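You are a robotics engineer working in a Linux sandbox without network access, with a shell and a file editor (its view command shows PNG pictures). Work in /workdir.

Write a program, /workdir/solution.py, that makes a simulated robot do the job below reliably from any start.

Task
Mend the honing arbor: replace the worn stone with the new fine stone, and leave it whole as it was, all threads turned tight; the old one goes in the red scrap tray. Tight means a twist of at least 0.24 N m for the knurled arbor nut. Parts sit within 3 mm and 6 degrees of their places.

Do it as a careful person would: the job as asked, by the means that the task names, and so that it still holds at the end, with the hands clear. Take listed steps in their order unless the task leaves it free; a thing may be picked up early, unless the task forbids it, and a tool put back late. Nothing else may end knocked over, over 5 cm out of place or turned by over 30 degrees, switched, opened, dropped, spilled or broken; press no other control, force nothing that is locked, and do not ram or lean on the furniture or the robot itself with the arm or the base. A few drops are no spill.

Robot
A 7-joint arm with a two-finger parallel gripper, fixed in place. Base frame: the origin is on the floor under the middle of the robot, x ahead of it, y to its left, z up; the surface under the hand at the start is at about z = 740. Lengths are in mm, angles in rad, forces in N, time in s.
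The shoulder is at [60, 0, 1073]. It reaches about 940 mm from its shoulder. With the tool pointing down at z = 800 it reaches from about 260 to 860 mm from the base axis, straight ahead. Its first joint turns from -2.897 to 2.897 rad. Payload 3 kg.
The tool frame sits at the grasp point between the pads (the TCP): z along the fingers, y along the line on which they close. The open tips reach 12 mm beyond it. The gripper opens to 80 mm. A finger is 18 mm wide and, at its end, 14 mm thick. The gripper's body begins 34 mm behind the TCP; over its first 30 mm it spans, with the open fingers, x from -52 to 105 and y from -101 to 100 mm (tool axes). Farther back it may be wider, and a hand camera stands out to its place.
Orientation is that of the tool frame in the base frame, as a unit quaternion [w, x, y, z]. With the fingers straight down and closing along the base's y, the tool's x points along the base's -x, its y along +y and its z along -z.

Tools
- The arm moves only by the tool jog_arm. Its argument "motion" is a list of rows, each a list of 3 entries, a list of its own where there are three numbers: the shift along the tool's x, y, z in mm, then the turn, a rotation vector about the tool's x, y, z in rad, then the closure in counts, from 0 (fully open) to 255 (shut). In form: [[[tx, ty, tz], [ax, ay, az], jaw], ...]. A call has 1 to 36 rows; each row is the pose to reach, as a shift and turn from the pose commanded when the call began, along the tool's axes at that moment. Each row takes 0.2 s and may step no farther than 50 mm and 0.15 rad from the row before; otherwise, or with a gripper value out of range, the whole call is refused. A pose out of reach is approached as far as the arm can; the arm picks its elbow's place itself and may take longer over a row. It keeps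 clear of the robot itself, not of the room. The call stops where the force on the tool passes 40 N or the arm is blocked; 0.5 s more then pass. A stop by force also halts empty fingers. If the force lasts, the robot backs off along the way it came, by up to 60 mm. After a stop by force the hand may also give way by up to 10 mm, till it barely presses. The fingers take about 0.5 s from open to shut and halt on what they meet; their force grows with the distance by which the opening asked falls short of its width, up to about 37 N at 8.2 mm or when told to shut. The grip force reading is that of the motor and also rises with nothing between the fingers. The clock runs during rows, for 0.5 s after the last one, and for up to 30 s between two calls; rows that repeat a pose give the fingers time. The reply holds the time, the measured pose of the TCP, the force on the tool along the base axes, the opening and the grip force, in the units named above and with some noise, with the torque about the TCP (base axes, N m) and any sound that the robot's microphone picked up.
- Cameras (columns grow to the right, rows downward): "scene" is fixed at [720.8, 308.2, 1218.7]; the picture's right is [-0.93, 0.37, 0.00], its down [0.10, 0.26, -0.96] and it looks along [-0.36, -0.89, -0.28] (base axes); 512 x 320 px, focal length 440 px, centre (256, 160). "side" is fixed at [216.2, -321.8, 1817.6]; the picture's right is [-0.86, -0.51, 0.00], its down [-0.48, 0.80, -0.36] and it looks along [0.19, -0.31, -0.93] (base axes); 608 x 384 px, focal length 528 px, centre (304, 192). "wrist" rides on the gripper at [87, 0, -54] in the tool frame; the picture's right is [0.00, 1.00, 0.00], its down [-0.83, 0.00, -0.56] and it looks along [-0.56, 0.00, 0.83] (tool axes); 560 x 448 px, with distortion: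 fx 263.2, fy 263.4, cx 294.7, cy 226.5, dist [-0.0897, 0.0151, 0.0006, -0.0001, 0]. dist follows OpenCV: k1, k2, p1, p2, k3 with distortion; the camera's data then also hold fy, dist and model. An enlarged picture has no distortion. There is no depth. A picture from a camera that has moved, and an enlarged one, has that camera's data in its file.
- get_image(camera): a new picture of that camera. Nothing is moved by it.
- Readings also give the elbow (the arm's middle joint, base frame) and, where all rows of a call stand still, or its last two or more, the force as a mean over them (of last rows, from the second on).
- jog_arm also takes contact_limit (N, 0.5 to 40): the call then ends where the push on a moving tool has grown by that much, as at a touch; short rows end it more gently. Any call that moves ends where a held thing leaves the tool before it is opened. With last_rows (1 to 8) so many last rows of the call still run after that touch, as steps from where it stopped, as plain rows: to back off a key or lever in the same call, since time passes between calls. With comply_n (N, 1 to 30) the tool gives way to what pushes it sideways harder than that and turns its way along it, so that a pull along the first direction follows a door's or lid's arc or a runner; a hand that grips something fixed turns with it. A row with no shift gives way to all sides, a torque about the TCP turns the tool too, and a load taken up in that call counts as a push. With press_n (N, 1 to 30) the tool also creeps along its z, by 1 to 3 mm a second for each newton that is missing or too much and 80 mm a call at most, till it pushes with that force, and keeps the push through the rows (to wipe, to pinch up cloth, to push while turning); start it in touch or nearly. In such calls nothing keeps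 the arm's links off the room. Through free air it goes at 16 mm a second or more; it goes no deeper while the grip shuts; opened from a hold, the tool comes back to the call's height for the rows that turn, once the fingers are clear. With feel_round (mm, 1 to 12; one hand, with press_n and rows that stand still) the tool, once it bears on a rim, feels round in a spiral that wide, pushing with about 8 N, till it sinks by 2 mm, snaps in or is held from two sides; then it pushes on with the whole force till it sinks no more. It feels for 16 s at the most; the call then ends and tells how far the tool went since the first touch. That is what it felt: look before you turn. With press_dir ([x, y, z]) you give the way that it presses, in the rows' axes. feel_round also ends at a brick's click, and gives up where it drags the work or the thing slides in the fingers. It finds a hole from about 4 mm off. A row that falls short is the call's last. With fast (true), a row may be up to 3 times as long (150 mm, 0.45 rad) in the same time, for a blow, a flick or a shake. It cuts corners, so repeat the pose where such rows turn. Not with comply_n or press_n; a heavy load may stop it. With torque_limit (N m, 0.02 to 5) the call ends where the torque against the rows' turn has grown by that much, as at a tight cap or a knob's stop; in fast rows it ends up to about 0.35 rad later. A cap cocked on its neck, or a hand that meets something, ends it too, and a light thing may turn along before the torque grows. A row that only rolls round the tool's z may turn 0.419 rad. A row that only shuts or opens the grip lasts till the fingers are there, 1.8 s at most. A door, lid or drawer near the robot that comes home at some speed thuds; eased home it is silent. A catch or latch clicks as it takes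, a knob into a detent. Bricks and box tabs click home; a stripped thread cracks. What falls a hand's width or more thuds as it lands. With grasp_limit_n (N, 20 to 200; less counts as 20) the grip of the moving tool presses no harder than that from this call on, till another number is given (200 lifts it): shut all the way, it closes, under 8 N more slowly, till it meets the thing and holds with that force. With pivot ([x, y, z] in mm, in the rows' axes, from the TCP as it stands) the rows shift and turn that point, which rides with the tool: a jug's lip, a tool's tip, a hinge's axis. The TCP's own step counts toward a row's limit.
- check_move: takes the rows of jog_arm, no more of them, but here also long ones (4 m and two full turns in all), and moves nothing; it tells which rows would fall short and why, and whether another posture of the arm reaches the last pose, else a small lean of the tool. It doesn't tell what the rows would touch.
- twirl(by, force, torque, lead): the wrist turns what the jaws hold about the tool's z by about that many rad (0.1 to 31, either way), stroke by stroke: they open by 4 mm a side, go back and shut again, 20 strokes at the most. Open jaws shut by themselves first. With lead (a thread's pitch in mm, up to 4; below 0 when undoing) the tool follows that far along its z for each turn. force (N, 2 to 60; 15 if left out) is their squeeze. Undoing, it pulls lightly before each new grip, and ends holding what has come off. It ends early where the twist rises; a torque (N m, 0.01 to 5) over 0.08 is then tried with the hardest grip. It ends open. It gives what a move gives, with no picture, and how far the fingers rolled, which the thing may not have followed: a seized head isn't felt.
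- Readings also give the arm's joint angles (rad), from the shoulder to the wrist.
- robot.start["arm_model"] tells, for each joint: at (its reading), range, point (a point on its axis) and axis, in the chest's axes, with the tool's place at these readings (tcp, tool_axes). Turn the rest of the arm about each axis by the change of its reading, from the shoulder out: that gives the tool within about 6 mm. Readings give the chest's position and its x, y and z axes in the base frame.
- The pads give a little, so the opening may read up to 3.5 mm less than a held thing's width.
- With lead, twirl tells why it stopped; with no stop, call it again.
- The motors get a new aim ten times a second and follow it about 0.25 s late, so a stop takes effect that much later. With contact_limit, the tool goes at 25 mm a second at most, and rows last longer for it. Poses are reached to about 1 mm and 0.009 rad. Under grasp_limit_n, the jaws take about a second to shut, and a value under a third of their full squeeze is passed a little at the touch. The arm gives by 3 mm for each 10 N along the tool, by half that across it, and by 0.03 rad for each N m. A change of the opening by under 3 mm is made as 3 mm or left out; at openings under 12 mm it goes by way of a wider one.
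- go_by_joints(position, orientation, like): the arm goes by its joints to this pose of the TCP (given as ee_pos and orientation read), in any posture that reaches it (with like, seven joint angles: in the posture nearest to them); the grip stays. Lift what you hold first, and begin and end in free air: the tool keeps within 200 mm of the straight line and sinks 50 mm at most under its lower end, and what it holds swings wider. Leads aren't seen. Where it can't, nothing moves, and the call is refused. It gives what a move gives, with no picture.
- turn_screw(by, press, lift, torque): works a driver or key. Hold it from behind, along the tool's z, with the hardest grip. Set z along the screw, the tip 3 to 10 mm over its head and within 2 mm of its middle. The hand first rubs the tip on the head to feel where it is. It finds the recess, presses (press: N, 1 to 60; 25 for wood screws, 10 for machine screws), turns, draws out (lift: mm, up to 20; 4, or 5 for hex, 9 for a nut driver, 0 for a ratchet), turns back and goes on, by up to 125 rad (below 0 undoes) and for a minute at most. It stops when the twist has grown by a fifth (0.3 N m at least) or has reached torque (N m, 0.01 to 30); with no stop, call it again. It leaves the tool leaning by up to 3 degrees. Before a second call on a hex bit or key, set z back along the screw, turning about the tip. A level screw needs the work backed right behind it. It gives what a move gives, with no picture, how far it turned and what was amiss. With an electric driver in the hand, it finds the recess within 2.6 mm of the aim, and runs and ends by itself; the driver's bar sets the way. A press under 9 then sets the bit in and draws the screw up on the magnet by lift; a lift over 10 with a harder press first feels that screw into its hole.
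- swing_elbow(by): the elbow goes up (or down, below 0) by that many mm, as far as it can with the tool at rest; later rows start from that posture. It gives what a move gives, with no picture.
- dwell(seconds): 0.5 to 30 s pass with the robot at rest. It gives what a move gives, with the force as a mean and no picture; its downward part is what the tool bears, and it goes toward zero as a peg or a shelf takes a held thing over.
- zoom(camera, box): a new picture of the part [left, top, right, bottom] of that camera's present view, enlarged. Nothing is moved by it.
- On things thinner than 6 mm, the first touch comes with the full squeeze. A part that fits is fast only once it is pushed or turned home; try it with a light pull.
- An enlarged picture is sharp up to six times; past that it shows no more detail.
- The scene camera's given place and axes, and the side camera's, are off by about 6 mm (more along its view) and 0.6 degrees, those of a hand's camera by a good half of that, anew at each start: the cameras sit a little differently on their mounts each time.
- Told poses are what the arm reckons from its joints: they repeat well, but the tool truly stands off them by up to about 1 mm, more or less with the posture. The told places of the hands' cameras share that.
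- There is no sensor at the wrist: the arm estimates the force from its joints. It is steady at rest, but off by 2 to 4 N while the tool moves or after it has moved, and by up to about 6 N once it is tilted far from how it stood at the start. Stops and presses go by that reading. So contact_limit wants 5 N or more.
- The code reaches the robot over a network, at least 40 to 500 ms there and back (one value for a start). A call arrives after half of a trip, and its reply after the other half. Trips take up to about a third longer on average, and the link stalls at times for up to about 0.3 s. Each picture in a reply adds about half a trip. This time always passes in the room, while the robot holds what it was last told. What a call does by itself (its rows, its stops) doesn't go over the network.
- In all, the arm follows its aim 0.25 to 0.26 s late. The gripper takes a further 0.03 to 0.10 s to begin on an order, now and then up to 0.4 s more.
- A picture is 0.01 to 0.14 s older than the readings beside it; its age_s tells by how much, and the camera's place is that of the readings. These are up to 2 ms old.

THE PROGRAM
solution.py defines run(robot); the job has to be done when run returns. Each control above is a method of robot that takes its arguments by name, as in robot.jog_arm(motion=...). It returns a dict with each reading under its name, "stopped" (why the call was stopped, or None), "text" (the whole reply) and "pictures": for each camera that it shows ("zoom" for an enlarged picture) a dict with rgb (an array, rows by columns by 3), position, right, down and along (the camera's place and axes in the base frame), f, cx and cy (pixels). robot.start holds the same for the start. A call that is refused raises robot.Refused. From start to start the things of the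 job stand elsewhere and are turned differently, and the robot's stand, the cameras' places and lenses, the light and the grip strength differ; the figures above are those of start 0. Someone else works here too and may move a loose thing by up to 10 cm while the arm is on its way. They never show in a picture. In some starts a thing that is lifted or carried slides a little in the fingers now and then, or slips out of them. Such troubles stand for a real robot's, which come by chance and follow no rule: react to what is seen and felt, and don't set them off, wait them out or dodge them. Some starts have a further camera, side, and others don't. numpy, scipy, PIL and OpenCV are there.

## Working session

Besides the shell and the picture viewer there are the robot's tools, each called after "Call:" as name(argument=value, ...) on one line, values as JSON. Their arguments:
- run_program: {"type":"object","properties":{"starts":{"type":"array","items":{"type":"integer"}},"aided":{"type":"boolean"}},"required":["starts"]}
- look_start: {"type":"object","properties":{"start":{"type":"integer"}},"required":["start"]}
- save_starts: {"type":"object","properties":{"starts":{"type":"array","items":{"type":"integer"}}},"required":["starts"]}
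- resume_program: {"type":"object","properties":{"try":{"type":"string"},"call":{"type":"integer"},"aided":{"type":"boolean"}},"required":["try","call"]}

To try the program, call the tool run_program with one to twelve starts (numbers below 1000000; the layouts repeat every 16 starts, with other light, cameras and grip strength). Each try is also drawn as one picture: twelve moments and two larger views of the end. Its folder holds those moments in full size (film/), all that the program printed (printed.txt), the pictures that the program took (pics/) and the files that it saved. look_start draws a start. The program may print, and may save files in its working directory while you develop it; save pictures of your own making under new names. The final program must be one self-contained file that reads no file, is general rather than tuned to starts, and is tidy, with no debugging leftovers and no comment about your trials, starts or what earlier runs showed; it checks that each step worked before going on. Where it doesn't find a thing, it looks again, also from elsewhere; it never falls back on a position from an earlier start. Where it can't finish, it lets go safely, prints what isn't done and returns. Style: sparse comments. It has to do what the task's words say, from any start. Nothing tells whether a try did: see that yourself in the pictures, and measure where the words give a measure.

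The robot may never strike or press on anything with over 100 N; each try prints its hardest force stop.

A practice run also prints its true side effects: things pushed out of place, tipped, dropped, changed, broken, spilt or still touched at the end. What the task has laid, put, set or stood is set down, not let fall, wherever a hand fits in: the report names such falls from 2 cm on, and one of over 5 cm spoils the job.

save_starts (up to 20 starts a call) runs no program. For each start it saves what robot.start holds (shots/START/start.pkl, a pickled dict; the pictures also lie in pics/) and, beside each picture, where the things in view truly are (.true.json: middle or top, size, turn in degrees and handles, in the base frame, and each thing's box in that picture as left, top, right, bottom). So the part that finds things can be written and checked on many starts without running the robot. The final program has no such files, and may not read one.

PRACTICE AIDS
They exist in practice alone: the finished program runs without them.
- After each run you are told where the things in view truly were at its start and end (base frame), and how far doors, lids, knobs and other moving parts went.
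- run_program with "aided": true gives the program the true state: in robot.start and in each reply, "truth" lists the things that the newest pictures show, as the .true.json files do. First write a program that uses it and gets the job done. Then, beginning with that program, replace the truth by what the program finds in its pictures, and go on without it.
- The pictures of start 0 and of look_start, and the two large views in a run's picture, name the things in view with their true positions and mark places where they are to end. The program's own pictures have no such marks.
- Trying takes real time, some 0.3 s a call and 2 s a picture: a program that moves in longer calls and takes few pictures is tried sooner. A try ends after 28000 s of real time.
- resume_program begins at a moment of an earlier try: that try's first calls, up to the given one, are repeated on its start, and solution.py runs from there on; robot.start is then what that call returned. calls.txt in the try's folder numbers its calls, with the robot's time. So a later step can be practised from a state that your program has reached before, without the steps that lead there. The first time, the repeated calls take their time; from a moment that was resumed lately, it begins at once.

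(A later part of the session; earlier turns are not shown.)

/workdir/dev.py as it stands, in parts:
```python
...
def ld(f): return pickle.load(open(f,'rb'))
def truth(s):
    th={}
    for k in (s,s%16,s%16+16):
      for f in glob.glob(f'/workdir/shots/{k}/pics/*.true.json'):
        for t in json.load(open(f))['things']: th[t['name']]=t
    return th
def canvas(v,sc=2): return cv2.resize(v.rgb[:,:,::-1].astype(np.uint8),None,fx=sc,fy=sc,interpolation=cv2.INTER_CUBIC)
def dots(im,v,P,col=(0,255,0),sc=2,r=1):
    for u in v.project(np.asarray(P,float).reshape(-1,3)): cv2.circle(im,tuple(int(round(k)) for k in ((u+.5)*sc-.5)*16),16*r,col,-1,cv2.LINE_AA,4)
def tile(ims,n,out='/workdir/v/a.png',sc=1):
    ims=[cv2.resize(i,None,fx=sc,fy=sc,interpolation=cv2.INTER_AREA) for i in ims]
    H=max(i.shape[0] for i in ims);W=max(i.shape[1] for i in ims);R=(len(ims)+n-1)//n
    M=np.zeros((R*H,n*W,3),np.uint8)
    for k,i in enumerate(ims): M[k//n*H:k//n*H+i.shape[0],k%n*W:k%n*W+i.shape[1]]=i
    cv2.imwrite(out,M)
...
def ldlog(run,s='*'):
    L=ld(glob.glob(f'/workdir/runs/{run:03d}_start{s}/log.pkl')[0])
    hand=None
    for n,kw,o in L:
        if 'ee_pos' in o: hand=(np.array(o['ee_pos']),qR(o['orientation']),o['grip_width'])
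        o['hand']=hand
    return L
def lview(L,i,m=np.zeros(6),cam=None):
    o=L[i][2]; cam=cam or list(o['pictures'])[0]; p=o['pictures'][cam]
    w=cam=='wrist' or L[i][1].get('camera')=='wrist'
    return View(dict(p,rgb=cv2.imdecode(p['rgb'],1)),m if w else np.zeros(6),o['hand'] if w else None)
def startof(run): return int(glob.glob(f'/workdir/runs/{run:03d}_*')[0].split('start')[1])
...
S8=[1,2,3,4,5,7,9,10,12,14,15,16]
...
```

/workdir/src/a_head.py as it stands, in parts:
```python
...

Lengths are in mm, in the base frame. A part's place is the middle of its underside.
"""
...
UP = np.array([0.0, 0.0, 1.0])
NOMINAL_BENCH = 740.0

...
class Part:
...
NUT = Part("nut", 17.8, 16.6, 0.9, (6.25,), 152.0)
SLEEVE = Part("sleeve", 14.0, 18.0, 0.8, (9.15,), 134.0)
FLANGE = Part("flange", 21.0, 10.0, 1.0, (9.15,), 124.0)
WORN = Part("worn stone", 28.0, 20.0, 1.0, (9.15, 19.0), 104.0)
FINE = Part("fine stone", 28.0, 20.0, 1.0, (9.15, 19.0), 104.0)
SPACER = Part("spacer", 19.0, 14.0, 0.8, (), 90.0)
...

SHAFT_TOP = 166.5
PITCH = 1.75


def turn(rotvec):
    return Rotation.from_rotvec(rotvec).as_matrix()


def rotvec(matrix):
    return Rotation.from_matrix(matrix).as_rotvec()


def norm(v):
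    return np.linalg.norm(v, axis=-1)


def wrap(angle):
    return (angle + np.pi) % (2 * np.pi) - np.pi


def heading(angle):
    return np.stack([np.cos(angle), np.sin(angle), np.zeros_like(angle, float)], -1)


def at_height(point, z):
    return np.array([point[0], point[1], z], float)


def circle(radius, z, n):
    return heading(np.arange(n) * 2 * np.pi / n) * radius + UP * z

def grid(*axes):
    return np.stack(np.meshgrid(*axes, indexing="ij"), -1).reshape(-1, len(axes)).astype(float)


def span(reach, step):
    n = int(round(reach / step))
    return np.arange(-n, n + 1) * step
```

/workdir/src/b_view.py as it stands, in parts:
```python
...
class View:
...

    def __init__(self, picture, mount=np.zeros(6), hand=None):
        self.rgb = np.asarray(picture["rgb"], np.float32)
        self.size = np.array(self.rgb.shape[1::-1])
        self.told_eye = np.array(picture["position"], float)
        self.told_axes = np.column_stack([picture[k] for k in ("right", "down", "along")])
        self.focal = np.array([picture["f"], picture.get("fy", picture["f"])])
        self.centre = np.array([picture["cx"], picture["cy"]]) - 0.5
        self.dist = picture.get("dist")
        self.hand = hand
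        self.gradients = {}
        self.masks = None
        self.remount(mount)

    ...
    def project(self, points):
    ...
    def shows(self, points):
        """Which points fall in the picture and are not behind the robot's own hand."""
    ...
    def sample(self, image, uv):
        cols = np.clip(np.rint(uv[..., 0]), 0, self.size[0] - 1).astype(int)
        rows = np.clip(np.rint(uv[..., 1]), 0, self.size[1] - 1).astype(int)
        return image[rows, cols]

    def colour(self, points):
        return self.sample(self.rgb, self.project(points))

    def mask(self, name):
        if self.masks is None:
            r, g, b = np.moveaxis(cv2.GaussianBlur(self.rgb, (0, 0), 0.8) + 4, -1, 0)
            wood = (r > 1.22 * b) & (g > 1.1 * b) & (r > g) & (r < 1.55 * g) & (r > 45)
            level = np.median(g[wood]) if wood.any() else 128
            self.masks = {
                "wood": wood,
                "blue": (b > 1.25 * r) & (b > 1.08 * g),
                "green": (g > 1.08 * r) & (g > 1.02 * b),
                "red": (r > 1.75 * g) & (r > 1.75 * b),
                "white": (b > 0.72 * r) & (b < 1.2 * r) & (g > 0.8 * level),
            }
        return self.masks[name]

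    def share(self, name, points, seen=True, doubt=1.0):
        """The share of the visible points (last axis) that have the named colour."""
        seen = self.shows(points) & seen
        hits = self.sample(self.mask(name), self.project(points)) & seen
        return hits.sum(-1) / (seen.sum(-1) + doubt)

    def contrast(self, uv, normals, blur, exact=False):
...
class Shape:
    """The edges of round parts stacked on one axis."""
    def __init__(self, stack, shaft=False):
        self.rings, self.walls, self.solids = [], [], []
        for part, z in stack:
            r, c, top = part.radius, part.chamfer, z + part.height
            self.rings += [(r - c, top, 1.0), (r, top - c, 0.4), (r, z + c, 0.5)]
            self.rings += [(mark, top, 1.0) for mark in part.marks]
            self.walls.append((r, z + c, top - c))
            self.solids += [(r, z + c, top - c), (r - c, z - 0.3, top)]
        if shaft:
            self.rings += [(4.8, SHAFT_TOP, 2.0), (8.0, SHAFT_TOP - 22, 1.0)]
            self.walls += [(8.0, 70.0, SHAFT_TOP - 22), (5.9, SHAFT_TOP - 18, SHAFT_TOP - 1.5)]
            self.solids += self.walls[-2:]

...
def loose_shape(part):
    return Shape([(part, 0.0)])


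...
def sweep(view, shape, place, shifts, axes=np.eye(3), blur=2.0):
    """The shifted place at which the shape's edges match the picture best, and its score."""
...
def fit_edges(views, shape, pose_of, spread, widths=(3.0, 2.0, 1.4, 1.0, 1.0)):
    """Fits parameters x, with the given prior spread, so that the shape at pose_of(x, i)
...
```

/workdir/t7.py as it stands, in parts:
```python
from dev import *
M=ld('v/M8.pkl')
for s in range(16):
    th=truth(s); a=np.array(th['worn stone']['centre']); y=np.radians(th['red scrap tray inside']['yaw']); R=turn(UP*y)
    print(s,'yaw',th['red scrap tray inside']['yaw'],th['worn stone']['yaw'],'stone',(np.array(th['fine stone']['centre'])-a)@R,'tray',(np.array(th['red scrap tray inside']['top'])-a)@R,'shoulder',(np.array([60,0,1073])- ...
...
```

```bash
cd /workdir && python3 -c "
from dev import *
for s in S8:
    L=ldlog(8,s); print(s,[ (o['grip_force'],o['grip_width']) for n,k,o in L[17:20]], L[19][2]['ee_pos'][2], L[19][2]['contact_force'], L[19][2]['stopped'][:60], L[0][2]['ee_pos'], list(L[0][2]['pictures']))
"; sed -n '/^def run/,/^_run/p' runs/008_start1/solution.py;  sed -n '/^def run/,$p' runs/005_start0/solution.py; cut -c1-200 runs/005_start0/printed.txt | head -50
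```

```text
1 [(32.2, 0.0), (32.2, 0.0), (31.4, 0.0)] 921.4 [-0.1, 0.1, 3.8] stopped in row 8: the force on the tool changed by as much a [305.6, 398.3, 1100.3] ['scene', 'wrist', 'side']
2 [(25.0, 0.0), (24.7, 0.0), (24.8, 0.0)] 921.2 [0.8, -1.0, 0.3] stopped in row 10: the force on the tool changed by as much  [281.8, 395.0, 1121.5] ['scene', 'wrist', 'side']
3 [(26.6, 0.0), (26.2, 0.0), (26.0, 0.0)] 921.1 [-1.9, 0.6, 0.7] stopped in row 10: the force on the tool changed by as much  [300.7, 455.8, 1176.9] ['scene', 'wrist', 'side']
4 [(30.7, 0.0), (31.0, 0.0), (31.1, 0.0)] 920.1 [-2.2, 0.9, 3.0] stopped in row 10: the force on the tool changed by as much  [233.9, 508.5, 1182.9] ['scene', 'wrist', 'side']
5 [(29.0, 0.0), (28.1, 0.0), (28.5, 0.0)] 921.2 [-0.1, -0.1, 2.2] stopped in row 10: the force on the tool changed by as much  [66.3, 527.6, 1116.2] ['scene', 'wrist', 'side']
7 [(29.5, 0.0), (29.5, 0.0), (29.5, 0.0)] 920.8 [-1.7, -1.1, 1.9] stopped in row 9: the force on the tool changed by as much a [510.2, 133.5, 1151.5] ['scene', 'wrist', 'side']
9 [(17.6, 0.0), (17.6, 0.0), (17.5, 0.0)] 920.8 [0.3, -0.2, 2.1] stopped in row 9: the force on the tool changed by as much a [397.5, 99.9, 1124.8] ['scene', 'wrist', 'side']
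10 [(30.1, 0.0), (30.5, 0.0), (30.5, 0.0)] 921.0 [-0.2, 1.4, 0.7] stopped in row 10: the force on the tool changed by as much  [258.9, -318.9, 1175.4] ['scene', 'wrist', 'side']
12 [(22.1, 0.0), (22.5, 0.0), (22.0, 0.0)] 921.0 [0.1, -0.3, 0.9] stopped in row 10: the force on the tool changed by as much  [418.9, -178.8, 1087.9] ['scene', 'wrist', 'side']
14 [(17.3, 0.0), (16.9, 0.0), (17.0, 0.0)] 922.0 [-1.7, -1.3, 1.9] stopped in row 9: the force on the tool changed by as much a [433.1, 132.6, 1089.1] ['scene', 'wrist', 'side']
15 [(30.5, 0.0), (29.9, 0.0), (30.1, 0.0)] 921.0 [0.4, 0.1, 1.6] stopped in row 10: the force on the tool changed by as much  [490.5, -144.2, 1131.8] ['scene', 'wrist', 'side']
16 [(28.1, 0.0), (28.9, 0.0), (29.0, 0.0)] 921.2 [0.7, 0.3, 1.7] stopped in row 9: the force on the tool changed by as much a [99.7, -444.4, 1124.9] ['scene', 'wrist', 'side']
def run(robot):
    arm=Arm(robot)
    foot=spot_arbor([arm.view_of(p) if k=='wrist' else View(p) for k,p in robot.start['pictures'].items()])
    arm.move(pose(foot-190*arm.outward(foot)+UP*340,CAMERA_IN))
    foot=spot_arbor([arm.look()]); arm.zoom(foot+UP*110,90)
    arm.move(pose(foot+UP*340,-1.6)); arm.look()
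    arm.move(pose(foot+UP*340,CAMERA_OUT,0.55)); arm.look(); arm.zoom(foot+UP*130,70)
    for s in (0,-1.57,-4.71,-3.14):
        arm.move(pose(foot+UP*215,s)); arm.zoom(foot+UP*135,58)
    arm.grip(SHUT)
    arm.move(pose(foot+UP*190,CAMERA_IN))
    arm.move(pose(foot+UP*170,CAMERA_IN),step=1.5,contact_limit=6); print(foot,arm.tcp,arm.force)
    arm.move(pose(foot+UP*215,CAMERA_IN))


_run = run
def run(robot):
    import pickle, os
    log = []
    def keep(name, kw, o):
        o2 = {k: v for k, v in o.items() if k != 'pictures'}
        o2['pictures'] = {c: dict(p, rgb=cv2.imencode('.png', p['rgb'])[1]) for c, p in o.get('pictures', {}).items()}
        log.append((name, kw, o2))
    class Proxy:
        start = robot.start
        Refused = robot.Refused
        def __getattr__(self, name):
            def call(**kw):
                o = getattr(robot, name)(**kw)
                keep(name, kw, o)
                return o
            return call
    keep('start', {}, robot.start)
    import builtins
    globals()['print'] = lambda *a: builtins.print(f'[{len(log) - 1}]', *a)
    np.set_printoptions(precision=2, suppress=True, linewidth=200)
    try:
        _run(Proxy())
    finally:
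        pickle.dump(log, open('log.pkl', 'wb'))
def run(robot):
    a=Arm(robot); a.jaw=255
    c=np.array([353.6,-636.3,900])
    yaw=np.arctan2(c[1],c[0]-60); R=down(yaw)
    u=np.array([np.cos(yaw),np.sin(yaw),0]); v=np.array([-u[1],u[0],0])
    P=lambda z,q=c: np.array([q[0],q[1],z])
    N='knurled arbor nut'
    a.move(R=down(yaw+1.5)); a.move(P(925),R=down(yaw+3.1))
    for off in (3,2,1.3,-1.3,-2,0):
        a.move(P(922,c+u*off),hold=2); tr(a.last,N)
        a.move(P(905,c+u*off),step=1,contact_limit=6); tr(a.last,N)
        a.move(hold=4,press_n=6); tr(a.last,N); a.sync()
        if off: a.move(P(922,c+u*off),R=down(yaw+3.1))
    for k in range(4):
        o=robot.jog_arm(motion=[[[0,0,0],[0,0,0.2*i],255] for i in range(1,7)],press_n=6); a.last=o; a.sync(); a.show('turn',o); tr(o,N)
    a.move(a.p+[0,0,6],step=1,contact_limit=14); tr(a.last,N)
    a.move(hold=4,press_n=1); a.sync()
    o=robot.twirl(by=31,force=30,lead=1.75,torque=0.35); brief(o); tr(o,N)
    o=robot.twirl(by=31,force=30,lead=1.75,torque=0.35); brief(o); tr(o,N)
    for t in (0.35,0.5,0.7,1.0,1.5):
        o=robot.twirl(by=1.5,force=30,lead=1.75,torque=t); print(t); brief(o); tr(o,N)
move t 243.4 [354.1, -636.1, 945.7] cmd [ 353.4 -636.3  945.1] F [-0.8, 1.0, -0.2] T [-0.08, -0.19, -0.03] w 35.2 36.6 
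move t 246.5 [353.9, -636.5, 925.2] cmd [ 353.6 -636.3  925. ] F [1.3, 0.0, 0.3] T [0.34, 0.06, 0.08] w 35.2 36.1 
move t 247.7 [355.1, -639.0, 922.1] cmd [ 354.9 -639.   922. ] F [0.1, -0.1, 0.2] T [0.22, -0.17, 0.14] w 35.2 36.2 
   TRUE knurled arbor nut [355.0, -639.0, 918.0] 38.0 1
move t 249.8 [355.3, -639.4, 919.5] cmd [ 354.9 -639.   905. ] F [-0.3, 0.9, 1.7] T [0.09, -0.24, 0.28] w 35.2 36.6 stopped in row 7: the force on the tool changed by as much as was aske
   TRUE knurled arbor nut [355.0, -639.0, 916.0] 38.0 1
move t 251.5 [355.4, -639.4, 919.5] cmd [ 355.3 -639.4  919.5] F [-0.7, 1.6, 5.2] T [0.12, -0.24, 0.29] w 35.2 36.5 
   TRUE knurled arbor nut [355.0, -640.0, 916.0] 38.0 1
move t 252.3 [354.5, -638.8, 919.6] cmd [ 354.9 -639.   922. ] F [0.0, 1.0, -0.5] T [0.05, -0.19, 0.11] w 35.2 37.0 
move t 253.6 [354.5, -638.0, 919.6] cmd [ 354.4 -638.1  922. ] F [0.1, 0.7, 0.1] T [0.09, -0.27, 0.07] w 35.2 36.3 
   TRUE knurled arbor nut [354.0, -638.0, 916.0] 39.0 1
move t 255.5 [354.0, -636.7, 914.7] cmd [ 354.4 -638.1  905. ] F [-0.4, -0.6, 0.6] T [0.25, -0.23, 0.19] w 35.0 36.1 stopped in row 6: the force on the tool changed by as much as was aske
   TRUE knurled arbor nut [353.0, -636.0, 911.0] 37.0 0
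move t 257.1 [354.0, -636.7, 914.6] cmd [ 354.  -636.7  914.7] F [-1.7, 4.3, 6.4] T [0.26, -0.28, 0.2] w 35.0 36.0 
   TRUE knurled arbor nut [353.0, -636.0, 911.0] 37.0 0
move t 258.0 [354.0, -636.9, 914.8] cmd [ 354.4 -638.1  922. ] F [-2.0, 4.2, -4.5] T [0.12, -0.28, 0.22] w 35.0 35.6 
move t 259.2 [354.1, -636.9, 914.8] cmd [ 354.1 -637.5  922. ] F [-2.1, 4.2, -4.6] T [0.12, -0.32, 0.24] w 35.0 35.6 
   TRUE knurled arbor nut [353.0, -636.0, 911.0] 36.0 0
move t 261.2 [354.0, -636.9, 914.8] cmd [ 354.1 -637.5  905. ] F [-1.4, 3.7, 2.0] T [0.13, -0.18, 0.18] w 35.0 35.8 stopped in row 7: the force on the tool changed by as much as was aske
   TRUE knurled arbor nut [353.0, -636.0, 911.0] 36.0 0
move t 262.9 [354.1, -636.9, 914.8] cmd [ 354.  -636.9  914.8] F [-3.9, 6.4, 4.2] T [0.16, -0.18, 0.21] w 35.0 36.1 
   TRUE knurled arbor nut [353.0, -636.0, 911.0] 36.0 0
move t 263.7 [354.0, -636.9, 914.8] cmd [ 354.1 -637.5  922. ] F [-1.6, 4.7, -6.5] T [0.18, -0.1, 0.25] w 35.0 35.9 
move t 264.9 [354.0, -636.9, 914.9] cmd [ 353.1 -635.1  922. ] F [2.9, -4.3, -10.1] T [0.15, -0.1, 0.27] w 35.0 36.1 
   TRUE knurled arbor nut [353.0, -636.0, 911.0] 36.0 0
move t 267.7 [354.0, -636.9, 914.9] cmd [ 353.1 -635.1  905. ] F [-0.2, 0.5, 2.1] T [0.11, -0.13, 0.26] w 35.0 36.1 stopped in row 11: the force on the tool changed by as much as was ask
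   TRUE knurled arbor nut [353.0, -636.0, 911.0] 36.0 0
move t 269.4 [354.0, -636.9, 914.8] cmd [ 354.  -636.9  914.9] F [1.4, -0.6, 5.1] T [0.14, -0.03, 0.25] w 35.0 36.5 
   TRUE knurled arbor nut [353.0, -636.0, 911.0] 36.0 0
move t 270.2 [354.0, -636.8, 914.9] cmd [ 353.1 -635.1  922. ] F [5.4, -9.2, -8.0] T [-0.03, -0.23, 0.31] w 35.0 36.1 
move t 271.4 [353.9, -636.6, 915.0] cmd [ 352.8 -634.5  922. ] F [7.6, -14.2, -9.1] T [-0.01, -0.3, 0.3] w 35.0 36.2 
   TRUE knurled arbor nut [353.0, -636.0, 911.0] 35.0 0
move t 273.5 [353.9, -636.6, 915.0] cmd [ 352.8 -634.5  905. ] F [2.2, -5.3, -0.9] T [-0.01, -0.31, 0.28] w 35.0 36.5 stopped in row 7: the force on the tool changed by as much as was aske
   TRUE knurled arbor nut [353.0, -636.0, 911.0] 35.0 0
move t 275.2 [353.9, -636.6, 915.0] cmd [ 353.9 -636.6  915. ] F [5.2, -9.0, 4.3] T [0.05, -0.22, 0.27] w 35.0 35.7 
   TRUE knurled arbor nut [353.0, -636.0, 911.0] 35.0 0
move t 276.0 [353.9, -636.0, 915.2] cmd [ 352.8 -634.5  922. ] F [9.6, -16.6, -7.8] T [-0.05, -0.14, 0.31] w 35.2 36.6 
move t 277.2 [353.9, -636.0, 915.2] cmd [ 353.6 -636.3  922. ] F [7.6, -13.2, -5.8] T [-0.06, -0.15, 0.3] w 35.0 36.1 
   TRUE knurled arbor nut [353.0, -636.0, 911.0] 35.0 0
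move t 279.3 [353.9, -636.0, 915.2] cmd [ 353.6 -636.3  905. ] F [3.0, -5.5, 0.6] T [0.07, -0.12, 0.28] w 35.0 36.1 stopped in row 7: the force on the tool changed by as much as was aske
   TRUE knurled arbor nut [353.0, -636.0, 911.0] 35.0 0
move t 280.9 [353.9, -636.0, 915.2] cmd [ 353.9 -636.   915.2] F [5.9, -6.9, 5.1] T [0.0, -0.15, 0.33] w 35.0 35.3 
   TRUE knurled arbor nut [353.0, -636.0, 911.0] 34.0 0
turn t 282.8 [354.2, -636.0, 914.9] cmd [ 354.2 -636.   914.9] F [5.0, -4.8, 4.2] T [-0.13, -0.17, 0.04] w 35.0 36.5 
   TRUE knurled arbor nut [353.0, -636.0, 910.0] -34.0 0
turn t 284.6 [354.2, -636.6, 914.8] cmd [ 354.2 -636.6  914.8] F [5.0, -6.4, 5.2] T [-0.3, -0.29, 0.06] w 35.0 36.4 
   TRUE knurled arbor nut [353.0, -636.0, 910.0] -103.0 0
turn t 286.4 [353.9, -636.7, 914.4] cmd [ 353.9 -636.7  914.4] F [6.9, -7.0, 6.0] T [-0.21, 0.07, 0.3] w 35.0 35.9 
   TRUE knurled arbor nut [353.0, -636.0, 910.0] -171.0 0
turn t 288.2 [353.6, -636.6, 914.1] cmd [ 353.6 -636.6  914.1] F [6.0, -8.4, 3.1] T [-0.3, -0.1, -0.02] w 35.0 35.6 
```

```bash
cd /workdir && python3 -c "
from dev import *
L=ldlog(8,1); m=L[0][2]['arm_model']
for k,v in m.items(): print(k,np.array(v).tolist())
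print(L[0][2]['ee_pos'], L[0][2]['elbow'])
"; ls runs/003_start0 runs/004_start0; ls runs/004_start0/pics runs/003_start0/pics | grep png | tr '\n' ' '; sed -n '/^def run/,$p' runs/004_start0/solution.py
```

```text
at [1.11282, -0.26232, -0.08796, 2.28062, -0.02513, 1.12172, 1.03987]
range [[-2.86234, 2.86234], [-1.72788, 1.72788], [-2.86234, 2.86234], [0.10472, 3.03687], [-2.86234, 2.86234], [-0.57596, 3.12414], [-3.64774, 2.07694]]
point [[60.0, 0.0, 0.0], [60.0, 0.0, 0.0], [23.8, -73.5, 305.2], [65.4, -5.5, 326.5], [260.8, 322.5, 234.4], [260.8, 322.5, 234.4], [305.5, 398.4, 127.4]]
axis [[0.0, 0.0, 1.0], [-0.897, 0.4421, 0.0], [-0.1146, -0.2325, 0.9658], [-0.856, 0.5165, 0.0228], [0.4571, 0.7766, -0.4335], [-0.8618, 0.5073, 0.0001], [0.0003, 0.0007, -1.0]]
slides [False, False, False, False, False, False, False]
tcp [305.5, 398.5, 27.4]
tool_axes [[-1.0, 0.0011, -0.0003], [0.0011, 1.0, 0.0007], [0.0003, 0.0007, -1.0]]
[305.6, 398.3, 1100.3] [64.8, -5.1, 1399.9]
runs/003_start0:
00_cal.pkl
01_cal.pkl
02_cal.pkl
03_cal.pkl
04_nut_held.pkl
05_parked.pkl
06_stack.pkl
07_arb.pkl
08_grip.pkl
09_held.pkl
10_parked.pkl
11_stack.pkl
12_grip.pkl
13_held.pkl
14_parked.pkl
15_stack.pkl
16_arb.pkl
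17_palm.pkl
18_arb.pkl
calls.txt
film
film.png
pics
printed.txt
solution.py

runs/004_start0:
00_hand.pkl
01_h.pkl
02_hand.pkl
03_h.pkl
04_hand.pkl
05_tilt.pkl
06_tilt.pkl
07_tilt.pkl
08_grip.pkl
09_held.pkl
10_tilt.pkl
11_down.pkl
12_down.pkl
calls.txt
film
film.png
pics
printed.txt
solution.py
000_scene.png 000_side.png 000_wrist.png 005_zoom.png 008_zoom.png 010_zoom.png 013_zoom.png 034_zoom.png 041_zoom.png 044_zoom.png 045_zoom.png 048_zoom.png 050_zoom.png 057_zoom.png 060_zoom.png 063_zoom.png 066_zoom.png 072_zoom.png 075_zoom.png 076_zoom.png 080_wrist.png 081_zoom.png 086_scene.png 087_zoom.png 088_scene.png 090_zoom.png 091_scene.png 093_zoom.png 098_zoom.png 104_zoom.png 109_zoom.png 112_wrist.png 114_wrist.png 119_zoom.png 120_wrist.png 123_wrist.png def run(robot):
    a=Arm(robot)
    c=np.array([353.3,-636.2,900])
    yaw=np.arctan2(c[1],c[0]-60); R=down(yaw)
    u=np.array([np.cos(yaw),np.sin(yaw),0]); v=np.array([-u[1],u[0],0])
    P=lambda z,q=c: np.array([q[0],q[1],z])
    a.move(P(1000))
    h=np.array([480,-290,1050.]); az=np.arctan2(h[1]-308,h[0]-721)
    for dy in (0,np.pi/2,np.pi):
        a.move(h,down(az+dy),hold=2); zoom_at(a,'hand',h+[0,0,70],120,70)
        if dy<2: a.pic('h','scene'); brief(a.last)
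    a.move(P(1000),down(yaw+np.pi))
    for t in (30,35,40):
        Rt=down(yaw+np.pi,-np.radians(t))
        a.move(P(930),Rt); o=a.move(P(880)); brief(o)
        a.move(P(850),step=1.5,contact_limit=6)
        zoom_at(a,'tilt',P(870),50,32)
        if t<40: a.move(P(880))
    a.move(P(max(857,a.p[2]+1.5)))
    a.move(jaw=255,hold=3); a.pic('grip'); tr(a.last,'worn stone')
    a.move(P(935),step=5,contact_limit=12); a.pic('held'); tr(a.last,'worn stone')
    s=c-u*60-v*170
    a.move(P(935,s)); a.move(P(775,s)); a.move(P(745,s),step=2,contact_limit=6); tr(a.last,'worn stone'); brief(a.last)
    zoom_at(a,'tilt',P(790,s),50,32); a.pic('down')
    a.move(jaw=0,hold=2); a.move(P(850,s)); a.pic('down')
```

```bash
cd /workdir && python3 - <<'E'
import re
p='src/a_head.py'; s=open(p).read()
s=s.replace("Lengths are in mm, in the base frame. A part's place is the middle of its underside.","Lengths are in mm, in the base frame.")
s=s.replace('''SLEEVE = Part("sleeve", 14.0, 18.0, 0.8,''','''SLEEVE = Part("sleeve", 14.0, 18.0, 0.6,''')
s=s.replace("28.0, 20.0, 1.0, (9.15, 19.0)","28.0, 20.0, 0.9, (9.0, 19.0)")
s=s.replace('''SHAFT_TOP = 166.5
PITCH = 1.75
''','''SHAFT_TOP = 166.5
PITCH = 1.75


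@dataclass(frozen=True)
class Board:
    """A rectangle in a thing's own frame: half sides, height of its middle and slope."""
    colour: str
    length: float
    width: float
    height: float
    slope: float = 0.0


PLATE = Board("blue", 65.0, 65.0, 13.0)
TRAY = Board("red", 75.0, 60.0, 30.0)
CARD = Board("pale", 210.0, 148.0, 133.0, 1.08)
TRAY_FLOOR = 4.0


@dataclass
class Lie:
    """Where a part is: its middle, and the way its top is tipped times the angle."""
    centre: np.ndarray
    tip: np.ndarray

    @property
    def axes(self):
        return turn(np.cross(UP, self.tip))
''')
s+='''def depth(part, tilt):
    """How far a tilted part reaches below its middle."""
    return part.radius * np.abs(np.sin(tilt)) + part.height / 2 * np.abs(np.cos(tilt))


'''
s=s.replace("NOMINAL_BENCH = 740.0","LEVEL = np.zeros(3)\nNOMINAL_BENCH = 740.0")
open(p,'w').write(s)

p='src/b_view.py'; s=open(p).read()
old=s[s.index("    def mask(self, name):"):s.index("    def share(self")]
new='''    def mask(self, name):
        if self.masks is None:
            smooth = cv2.GaussianBlur(self.rgb, (0, 0), 0.8) + 4
            r, g, b = np.moveaxis(smooth, -1, 0)
            self.masks = masks = {
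                "wood": (r > 1.22 * b) & (g > 1.1 * b) & (r > g) & (r < 1.55 * g) & (r > 45),
                "blue": (b > 1.25 * r) & (b > 1.08 * g),
                "green": (g > 1.08 * r) & (g > 1.02 * b),
                "red": (r > 1.75 * g) & (r > 1.75 * b),
            }
            r, g, b = np.moveaxis(smooth / self.wood_tone, -1, 0)
            masks["bare"] = (np.abs(r / g - 1) < 0.1) & (np.abs(b / g - 0.95) < 0.19) & (g > 0.45)
            masks["pale"] = (b > 1.13 * g) & (b < 1.6 * g) & (r < g) & (g > 0.7)
            masks["pink"] = (b > 1.18 * g) & (r > 1.04 * g) & (r < 1.4 * g) & (g > 0.45)
            masks["thing"] = ~(masks["bare"] | masks["blue"] | masks["red"])
        return self.masks[name]

'''
s=s.replace(old,new)
s=s.replace('''    def __init__(self, picture, mount=np.zeros(6), hand=None):''','''    def __init__(self, picture, mount=np.zeros(6), hand=None, wood_tone=1.0):''')
s=s.replace("        self.hand = hand\n","        self.hand = hand\n        self.wood_tone = wood_tone\n")
s=s.replace('''    def colour(self, points):
        return self.sample(self.rgb, self.project(points))

''','''    def scale(self, point):
        """Pixels per mm at the point."""
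        return self.focal[0] / ((point - self.eye) @ self.axes[:, 2])

''')
s=s.replace('''    def share(self, name, points, seen=True, doubt=1.0):
        """The share of the visible points (last axis) that have the named colour."""
        seen = self.shows(points) & seen
        hits = self.sample(self.mask(name), self.project(points)) & seen
        return hits.sum(-1) / (seen.sum(-1) + doubt)
''','''    def has(self, colour, points):
        return self.sample(self.mask(colour), self.project(points)) & self.shows(points)

    def share(self, colour, points):
        """The share of the visible points (last axis) that have the named colour."""
        seen = self.shows(points)
        hits = self.sample(self.mask(colour), self.project(points)) & seen
        return hits.sum(-1) / (seen.sum(-1) + 1)
''')
s=s.replace("(4.8, SHAFT_TOP","(5.0, SHAFT_TOP")
s=s.replace("return Shape([(part, 0.0)])","return Shape([(part, -part.height / 2)])")
open(p,'w').write(s)

p='src/c_find.py'; s=open(p).read()
s+='''def on_board(board, places, uv):
    """Points uv of a rectangle, for each place (x, y, bench height, yaw) of its thing."""
    along = heading(places[..., 3])[..., None, :]
    across = np.cross(UP, along) * np.cos(board.slope) + UP * np.sin(board.slope)
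    return places[..., None, :3] + UP * board.height + uv[:, :1] * along + uv[:, 1:] * across


def border(board, grow, gap):
    a, b = board.length + grow, board.width + grow
    us, vs = (np.linspace(-half, half, int(2 * half / gap) + 2) for half in (a, b))
    return np.vstack([grid(us, [-b, b]), grid([-a, a], vs[1:-1])])


def board_match(view, board, places, band):
    inside, outside = (view.share(board.colour, on_board(board, places, border(board, grow, 3 * band)))
                       for grow in (-band, band))
    return inside - outside


def fit_board(view, board, place, reach, turn_reach):
    """The place (x, y, bench height, yaw) at which a coloured rectangle matches best, or None."""
    while reach > 4:
        places = place + grid(span(reach, reach / 4), span(reach, reach / 4), [0], span(turn_reach, turn_reach / 6))
        scores = board_match(view, board, places, max(reach / 3, 4))
        place = places[scores >= scores.max() - 1e-9].mean(0)
        reach, turn_reach = reach / 2, turn_reach / 2.5
    return place if board_match(view, board, place, 10) > 0.55 else None


class Chart:
    """A level square of cells round a point."""
    STEP, REACH = 2.5, 500.0

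    def __init__(self, middle):
        ticks = span(self.REACH, self.STEP)
        self.points = (middle + grid(ticks, ticks, [0])).reshape(len(ticks), len(ticks), 3)

    def patches(self, view, colour, smallest, largest):
        """The middles of the patches of a colour whose area is in the range, largest first."""
        cells = ndimage.binary_closing(view.has(colour, self.points))
        labels, n = ndimage.label(ndimage.binary_opening(cells, np.ones((2, 2))))
        areas = np.bincount(labels.ravel()) * self.STEP ** 2
        return [self.points[labels == i].mean(0) for i in np.argsort(-areas)
                if i > 0 and smallest < areas[i] < largest]


def match(view, part, guesses, reach, spread):
    """Finds a part near one of the guessed lies; gives its lie and the share of its edges seen.

    The rows of reach span the shifts to try; spread is the doubt left in the middle and the tip."""
    shape = loose_shape(part)
    step = max(4 / view.scale(guesses[0].centre), 0.7)
    blur = 0.7 * step * view.scale(guesses[0].centre)
    shifts = grid(*(span(1, step / length) for length in norm(reach))) @ reach
    swept = [sweep(view, shape, guess.centre, shifts, guess.axes, blur) for guess in guesses]
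    best = int(np.argmax([score for _, score in swept]))

    def lie_of(x):
        return Lie(swept[best][0] + x[:3], guesses[best].tip + [x[3], x[4], 0])

    x, found = fit_edges([view], shape, lambda x, _: (lie_of(x).centre, lie_of(x).axes), spread)
    return lie_of(x), found[0]


'''
open(p,'w').write(s)

p='dev.py'; s=open(p).read()
s=s.replace("CARD=","CARDS=").replace("def lview(L,i,m=np.zeros(6),cam=None):","def lview(L,i,m=np.zeros(6),cam=None,tone=1.0):").replace("o['hand'] if w else None)","o['hand'] if w else None,tone)")
open(p,'w').write(s)
E
cat > t9.py <<'E'
from dev import *
import time
M=ld('v/M8.pkl'); ims=[]
for s in S8:
    L=ldlog(8,s); m,foot=M[s]; v=lview(L,7,m); tone=np.median(v.rgb[v.mask('wood')],0)+4; v=lview(L,7,m,tone=tone); th=truth(s)
    t0=time.time()
    ch=Chart(foot); az=np.arctan2(foot[1],foot[0]-60)
    pl=fit_board(v,PLATE,np.array([*foot,az]),10,np.pi/4)
    tr=fit_board(v,TRAY,np.array([*ch.patches(v,'red',5000,40000)[0],az]),30,np.pi/2)
    cd=fit_board(v,CARD,np.array([*ch.patches(v,'pale',8000,1e6)[0],az-np.pi/2]),120,1.0)
    bl=ch.patches(v,'thing',150,6000)
    c=ch.patches(v,'pink',300,4000)[0]
    lie,f=match(v,FINE,[Lie(c+UP*10,LEVEL)],np.diag([25,25,0.])[:2],[3,3,.3,.003,.003])
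    print(s,'%.1fs'%(time.time()-t0),'plate',pl[:2]-foot[:2],np.degrees(pl[3]).round(1),'tray',tr[:2]-th['red scrap tray inside']['top'][:2],np.degrees(tr[3]).round(1),'card',cd if cd is None else (cd[:2],np.degrees(cd[3]).round(1)),CARDS.get(s%16),'stone',lie.centre-th['fine stone']['centre'],f.round(2),len(bl))
    im=canvas(v,1); im[v.mask('thing')]=im[v.mask('thing')]//2+np.array([0,100,0],np.uint8)
    for b,p in((PLATE,pl),(TRAY,tr),(CARD,cd)):
        if p is not None: dots(im,v,on_board(b,p,border(b,0,8)),(0,255,255),1)
    dots(im,v,bl,(255,0,255),1,3)
    ims.append(im)
tile(ims,4,sc=0.85)
E
python3 t9.py
```

```text
1 1.6s plate [-2.5  -3.75] 43.9 tray [ 3.4  -3.51] -44.6 card (array([802.63, 712.52]), np.float64(-37.0)) (819, 734, -37) stone [-0.87 -0.73  0.41] 0.87 4Traceback (most recent call last):
  File "/workdir/t9.py", line 14, in <module>
    print(s,'%.1fs'%(time.time()-t0),'plate',pl[:2]-foot[:2],np.degrees(pl[3]).round(1),'tray',tr[:2]-th['red scrap tray inside']['top'][:2],np.degrees(tr[3]).round(1),'card',cd if cd is None else (cd[:2],np.degrees(cd[3]).round(1)),CARDS.get(s%16),'stone',lie.centre-th['fine stone']['centre'],f.round(2),len(bl))
                                             ~~^^^^
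TypeError: 'NoneType' object is not subscriptable
```

View /workdir/v/a.png

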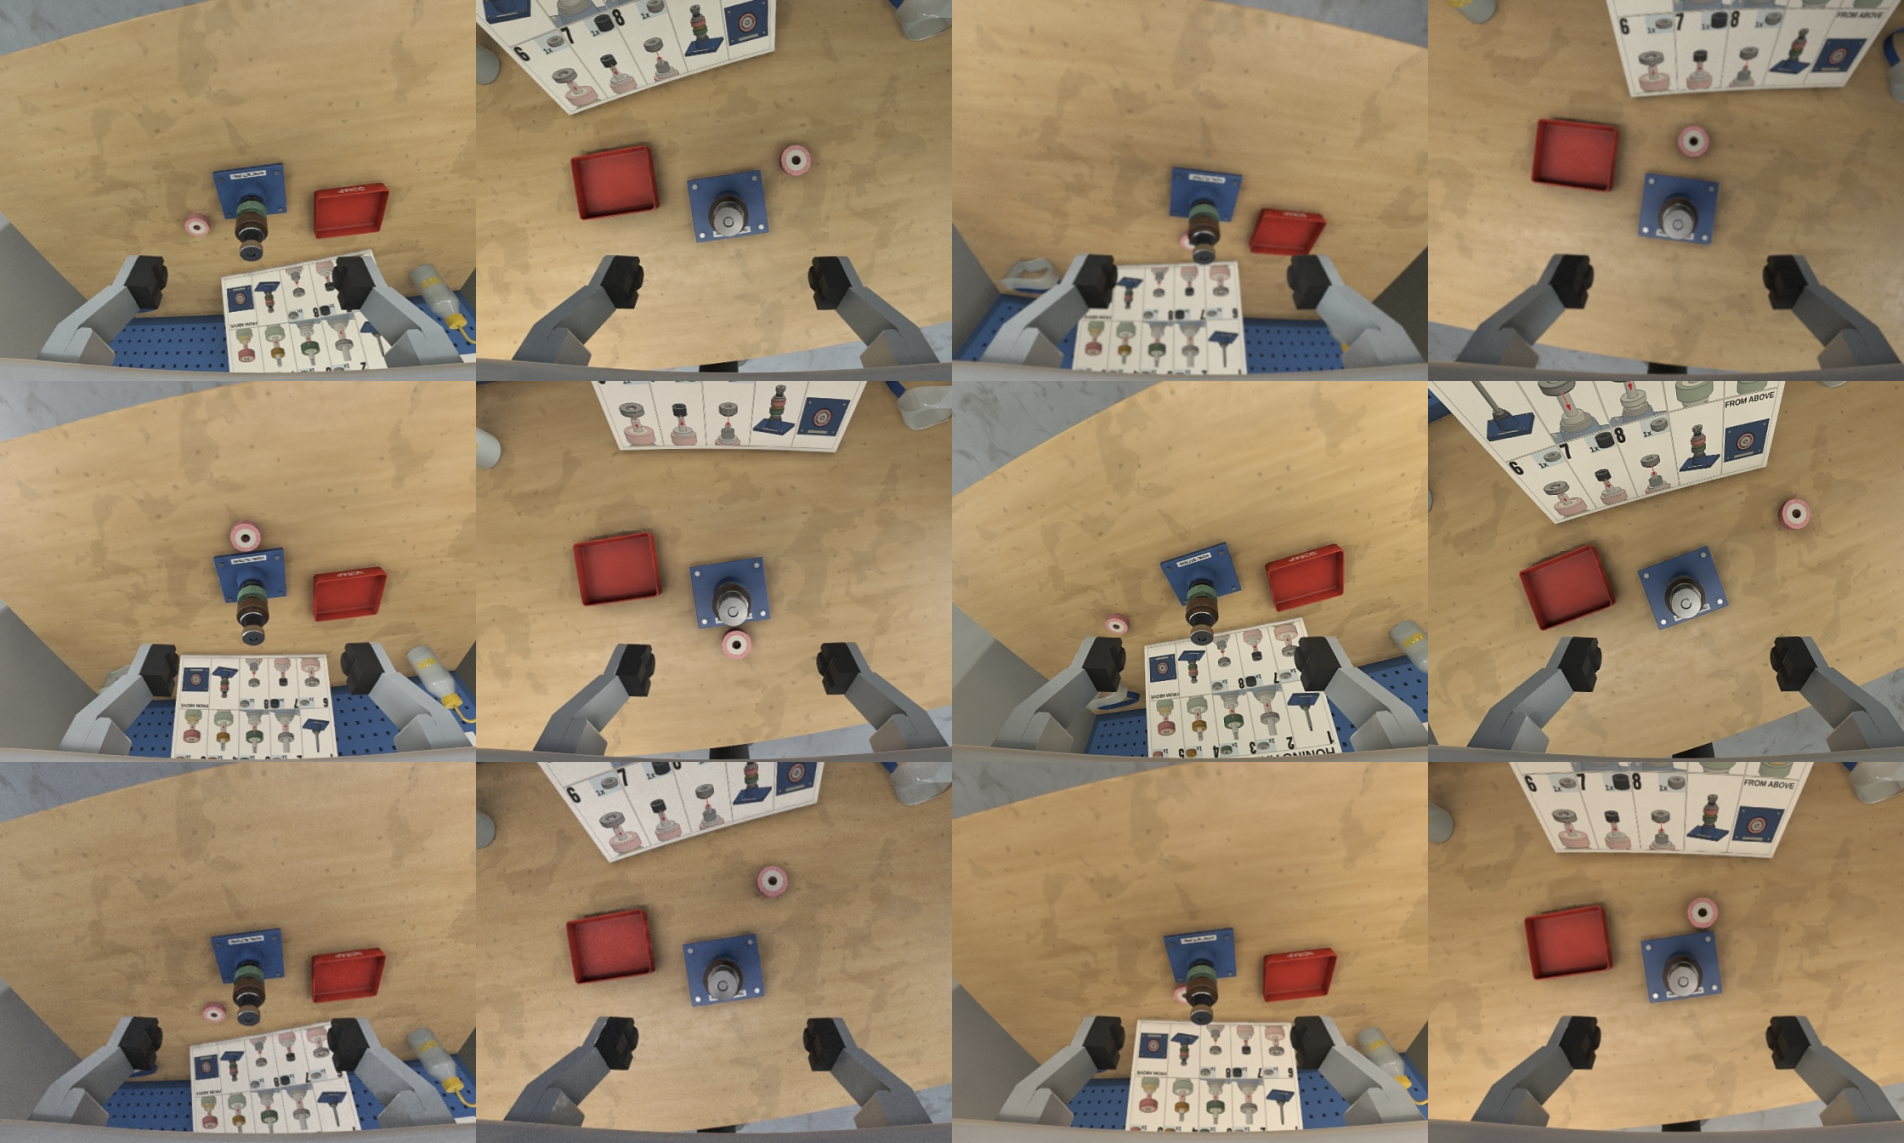

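```bash
cd /workdir && python3 - <<'E'
p='src/a_head.py'; s=open(p).read()
a=s.index("@dataclass(frozen=True)\nclass Board"); b=s.index("@dataclass\nclass Lie")
s=s[:a].rstrip()+'''
PLATE_TOP = 13.0
TRAY_RIM, TRAY_FLOOR = 30.0, 4.0
CARD_HALVES, CARD_SLOPE = np.array([210.0, 148.0]), 1.08


@dataclass
class Rectangle:
    centre: np.ndarray
    sides: np.ndarray  # two unit vectors
    halves: np.ndarray

    def holds(self, point, margin=0.0):
        return bool((np.abs(self.sides @ (point - self.centre)) < self.halves - margin).all())

    def ticks(self, gap, margin):
        return [np.linspace(-half, half, int(2 * half / gap) + 2) for half in self.halves - margin]

    def face(self, gap, margin=0.0):
        return self.centre + grid(*self.ticks(gap, margin)) @ self.sides

    def border(self, gap, margin=0.0):
        us, vs = self.ticks(gap, margin)
        return self.centre + np.vstack([grid(us, vs[[0, -1]]), grid(us[[0, -1]], vs[1:-1])]) @ self.sides


'''+s[b:]
open(p,'w').write(s)
p='src/c_find.py'; s=open(p).read()
a=s.index("def on_board"); b=s.index("def match(")
s=s[:a]+'''CELL = 2.5


def cells_round(middle, reach=500.0):
    ticks = span(reach, CELL)
    return (middle + grid(ticks, ticks, [0])).reshape(len(ticks), len(ticks), 3)


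def patches(cells, marked, smallest, largest):
    """The cells of each marked patch whose area is in the range, largest first."""
    labels, _ = ndimage.label(ndimage.binary_opening(ndimage.binary_closing(marked), np.ones((2, 2))))
    areas = np.bincount(labels.ravel()) * CELL ** 2
    return [cells[labels == i] for i in np.argsort(-areas) if i > 0 and smallest < areas[i] < largest]


def find_box(view, colour, height, cells):
    """The top of the largest low box of a colour that stands on the cells, or None."""
    marked = view.has(colour, cells) & view.has(colour, cells + UP * height)
    for patch in patches(cells, marked, 4000, 30000):
        (x, y), size, angle = cv2.minAreaRect(patch[:, :2].astype(np.float32))
        if min(size) > 100 and max(size) > 125:
            return Rectangle(np.array([x, y, patch[0, 2] + height]), heading(np.radians([angle, angle + 90])),
                             np.array(size) / 2)
    return None


def find_card(view, cells, facing):
    """The face of the instruction card, which leans back from about the given way, or None."""
    def card_at(centre, angle):
        back = heading(angle)
        sides = np.array([np.cross(UP, back), back * np.cos(CARD_SLOPE) + UP * np.sin(CARD_SLOPE)])
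        return Rectangle(centre, sides, CARD_HALVES)

    def likeness(card, shifts, band):
        inside, outside = (view.share("pale", shifts[:, None] + card.border(3 * band, margin))
                           for margin in (band, -band))
        return inside - outside

    pale = patches(cells, view.has("pale", cells), 8000, np.inf)
    if not pale:
        return None
    centre, angle = pale[0].mean(0) + UP * CARD_HALVES[1] * np.sin(CARD_SLOPE), facing
    for step, angle_step in ((30, 0.16), (12, 0.06), (5, 0.02)):
        shifts = grid(span(5 * step, step), span(5 * step, step), [0])
        angles = angle + span(6 * angle_step, angle_step)
        scores = np.array([likeness(card_at(centre, a), shifts, 1.3 * step) for a in angles])
        i, j = np.unravel_index(scores.argmax(), scores.shape)
        centre, angle = centre + shifts[j], angles[i]
    return card_at(centre, angle)


'''+s[b:]
open(p,'w').write(s)
E
cat > t9.py <<'E'
from dev import *
import time
M=ld('v/M8.pkl'); ims=[]
for s in S8:
    L=ldlog(8,s); m,foot=M[s]; v=lview(L,7,m); tone=np.median(v.rgb[v.mask('wood')],0)+4; v=lview(L,7,m,tone=tone); th=truth(s)
    t0=time.time()
    ch=cells_round(foot); az=np.arctan2(foot[1],foot[0]-60)
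    pl=find_box(v,'blue',13,cells_round(foot,120))
    tr=find_box(v,'red',30,ch)
    cd=find_card(v,ch,az)
    bl=[p.mean(0) for p in patches(ch,v.has('thing',ch),150,6000)]
    c=patches(ch,v.has('pink',ch),300,4000)[0].mean(0)
    lie,f=match(v,FINE,[Lie(c+UP*10,LEVEL)],np.diag([25,25,0.])[:2],[3,3,.3,.003,.003])
    print(s,'%.1fs'%(time.time()-t0),'plate',pl.centre-foot,pl.halves,'tray',tr.centre-th['red scrap tray inside']['top'],tr.halves,'card',cd.centre,np.degrees(np.arctan2(-cd.sides[0,1],-cd.sides[0,0])).round(),CARDS.get(s%16),'stone',lie.centre-th['fine stone']['centre'],f.round(2),len(bl))
    im=canvas(v,1); im[v.mask('thing')]=im[v.mask('thing')]//2+np.array([0,100,0],np.uint8)
    for p in(pl,tr,cd):
        if p is not None: dots(im,v,p.border(8),(0,255,255),1)
    dots(im,v,bl,(255,0,255),1,3)
    ims.append(im)
tile(ims,4,sc=0.85)
E
python3 t9.py
```

```text
1 1.2s plate [ 0.62  0.63 13.  ] [57.45 67.18] tray [ 0.37  0.68 26.4 ] [60.1  72.48] card [802.91 712.6  870.93] -38.0 (819, 734, -37) stone [-0.87 -0.73  0.41] 0.87 4
2 1.2s plate [ 0.63  0.63 13.  ] [57.45 67.18] tray [ 1.91  0.49 26.2 ] [60.1  72.48] card [766.92 732.94 870.73] -34.0 (782, 754, -34) stone [0.85 0.47 0.22] 0.79 5
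3 1.2s plate [ 1.25 -0.   13.  ] [57.45 68.06] tray [ 2.46  1.33 26.11] [60.1  73.36] card [765.93 748.54 870.64] -58.0 (788, 760, -58) stone [2.36 0.51 0.12] 0.78 6
4 1.2s plate [ 1.25  0.   13.  ] [57.45 68.06] tray [ 1.47 -1.01 25.1 ] [60.1  73.36] card [776.78 766.91 869.63] -32.0 (795, 788, -32) stone [-0.11 -1.04 -0.88] 0.86 3
5 1.2s plate [-0.    1.25 13.  ] [56.25 67.5 ] tray [-0.59  0.68 26.2 ] [58.75 72.5 ] card [268.3  980.3  870.73] -1.0 (273, 1008, 0) stone [-0.59 -0.06  0.18] 0.84 5
7 1.2s plate [ 2.5  0.  13. ] [67.5 57.5] tray [ 3.    1.03 25.82] [58.75 72.5 ] card [1097.86 -141.68  870.35] -98.0 (1119, -149, -99) stone [ 3.15  0.65 -0.16] 0.84 4
9 1.2s plate [ 0.62  0.62 13.  ] [57.45 67.18] tray [ 0.53 -1.49 25.8 ] [59.22 73.36] card [803.05 756.28 870.32] -53.0 (828, 772, -52) stone [-1.33 -2.01 -0.19] 0.82 5
10 1.2s plate [ 0.   -1.25 13.  ] [68.06 57.45] tray [ 0.91 -1.61 26.01] [73.36 59.22] card [ 514.66 -830.95  870.54] -140.0 (531, -852, -140) stone [-0.34  1.35  0.03] 0.88 3
12 1.2s plate [ 1.25  0.   13.  ] [67.5  56.25] tray [ 1.12  2.03 26.  ] [72.5  58.75] card [ 999.85 -153.42  870.53] -104.0 (1026, -158, -104) stone [-0.69  2.32  0.  ] 0.87 4
14 1.2s plate [ 0.63 -0.63 13.  ] [58.34 68.06] tray [ 0.81  0.36 27.  ] [60.1  73.36] card [877.44 654.66 871.53] -38.0 (897, 677, -37) stone [-0.79 -1.53  1.  ] 0.83 2
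15 1.2s plate [ 1.25  1.25 13.  ] [66.25 56.25] tray [ 1.52  1.49 26.  ] [72.5  58.75] card [1038.56 -109.99  870.53] -99.0 (1065, -111, -100) stone [0.42 1.32 0.01] 0.85 3
16 1.2s plate [ 0.89 -1.01 13.  ] [68.9  58.81] tray [ 1.43 -2.2  26.2 ] [73.36 59.22] card [ 563.66 -813.92  870.73] -128.0 (588, -827, -127) stone [-0.18 -1.11  0.22] 0.83 4
```

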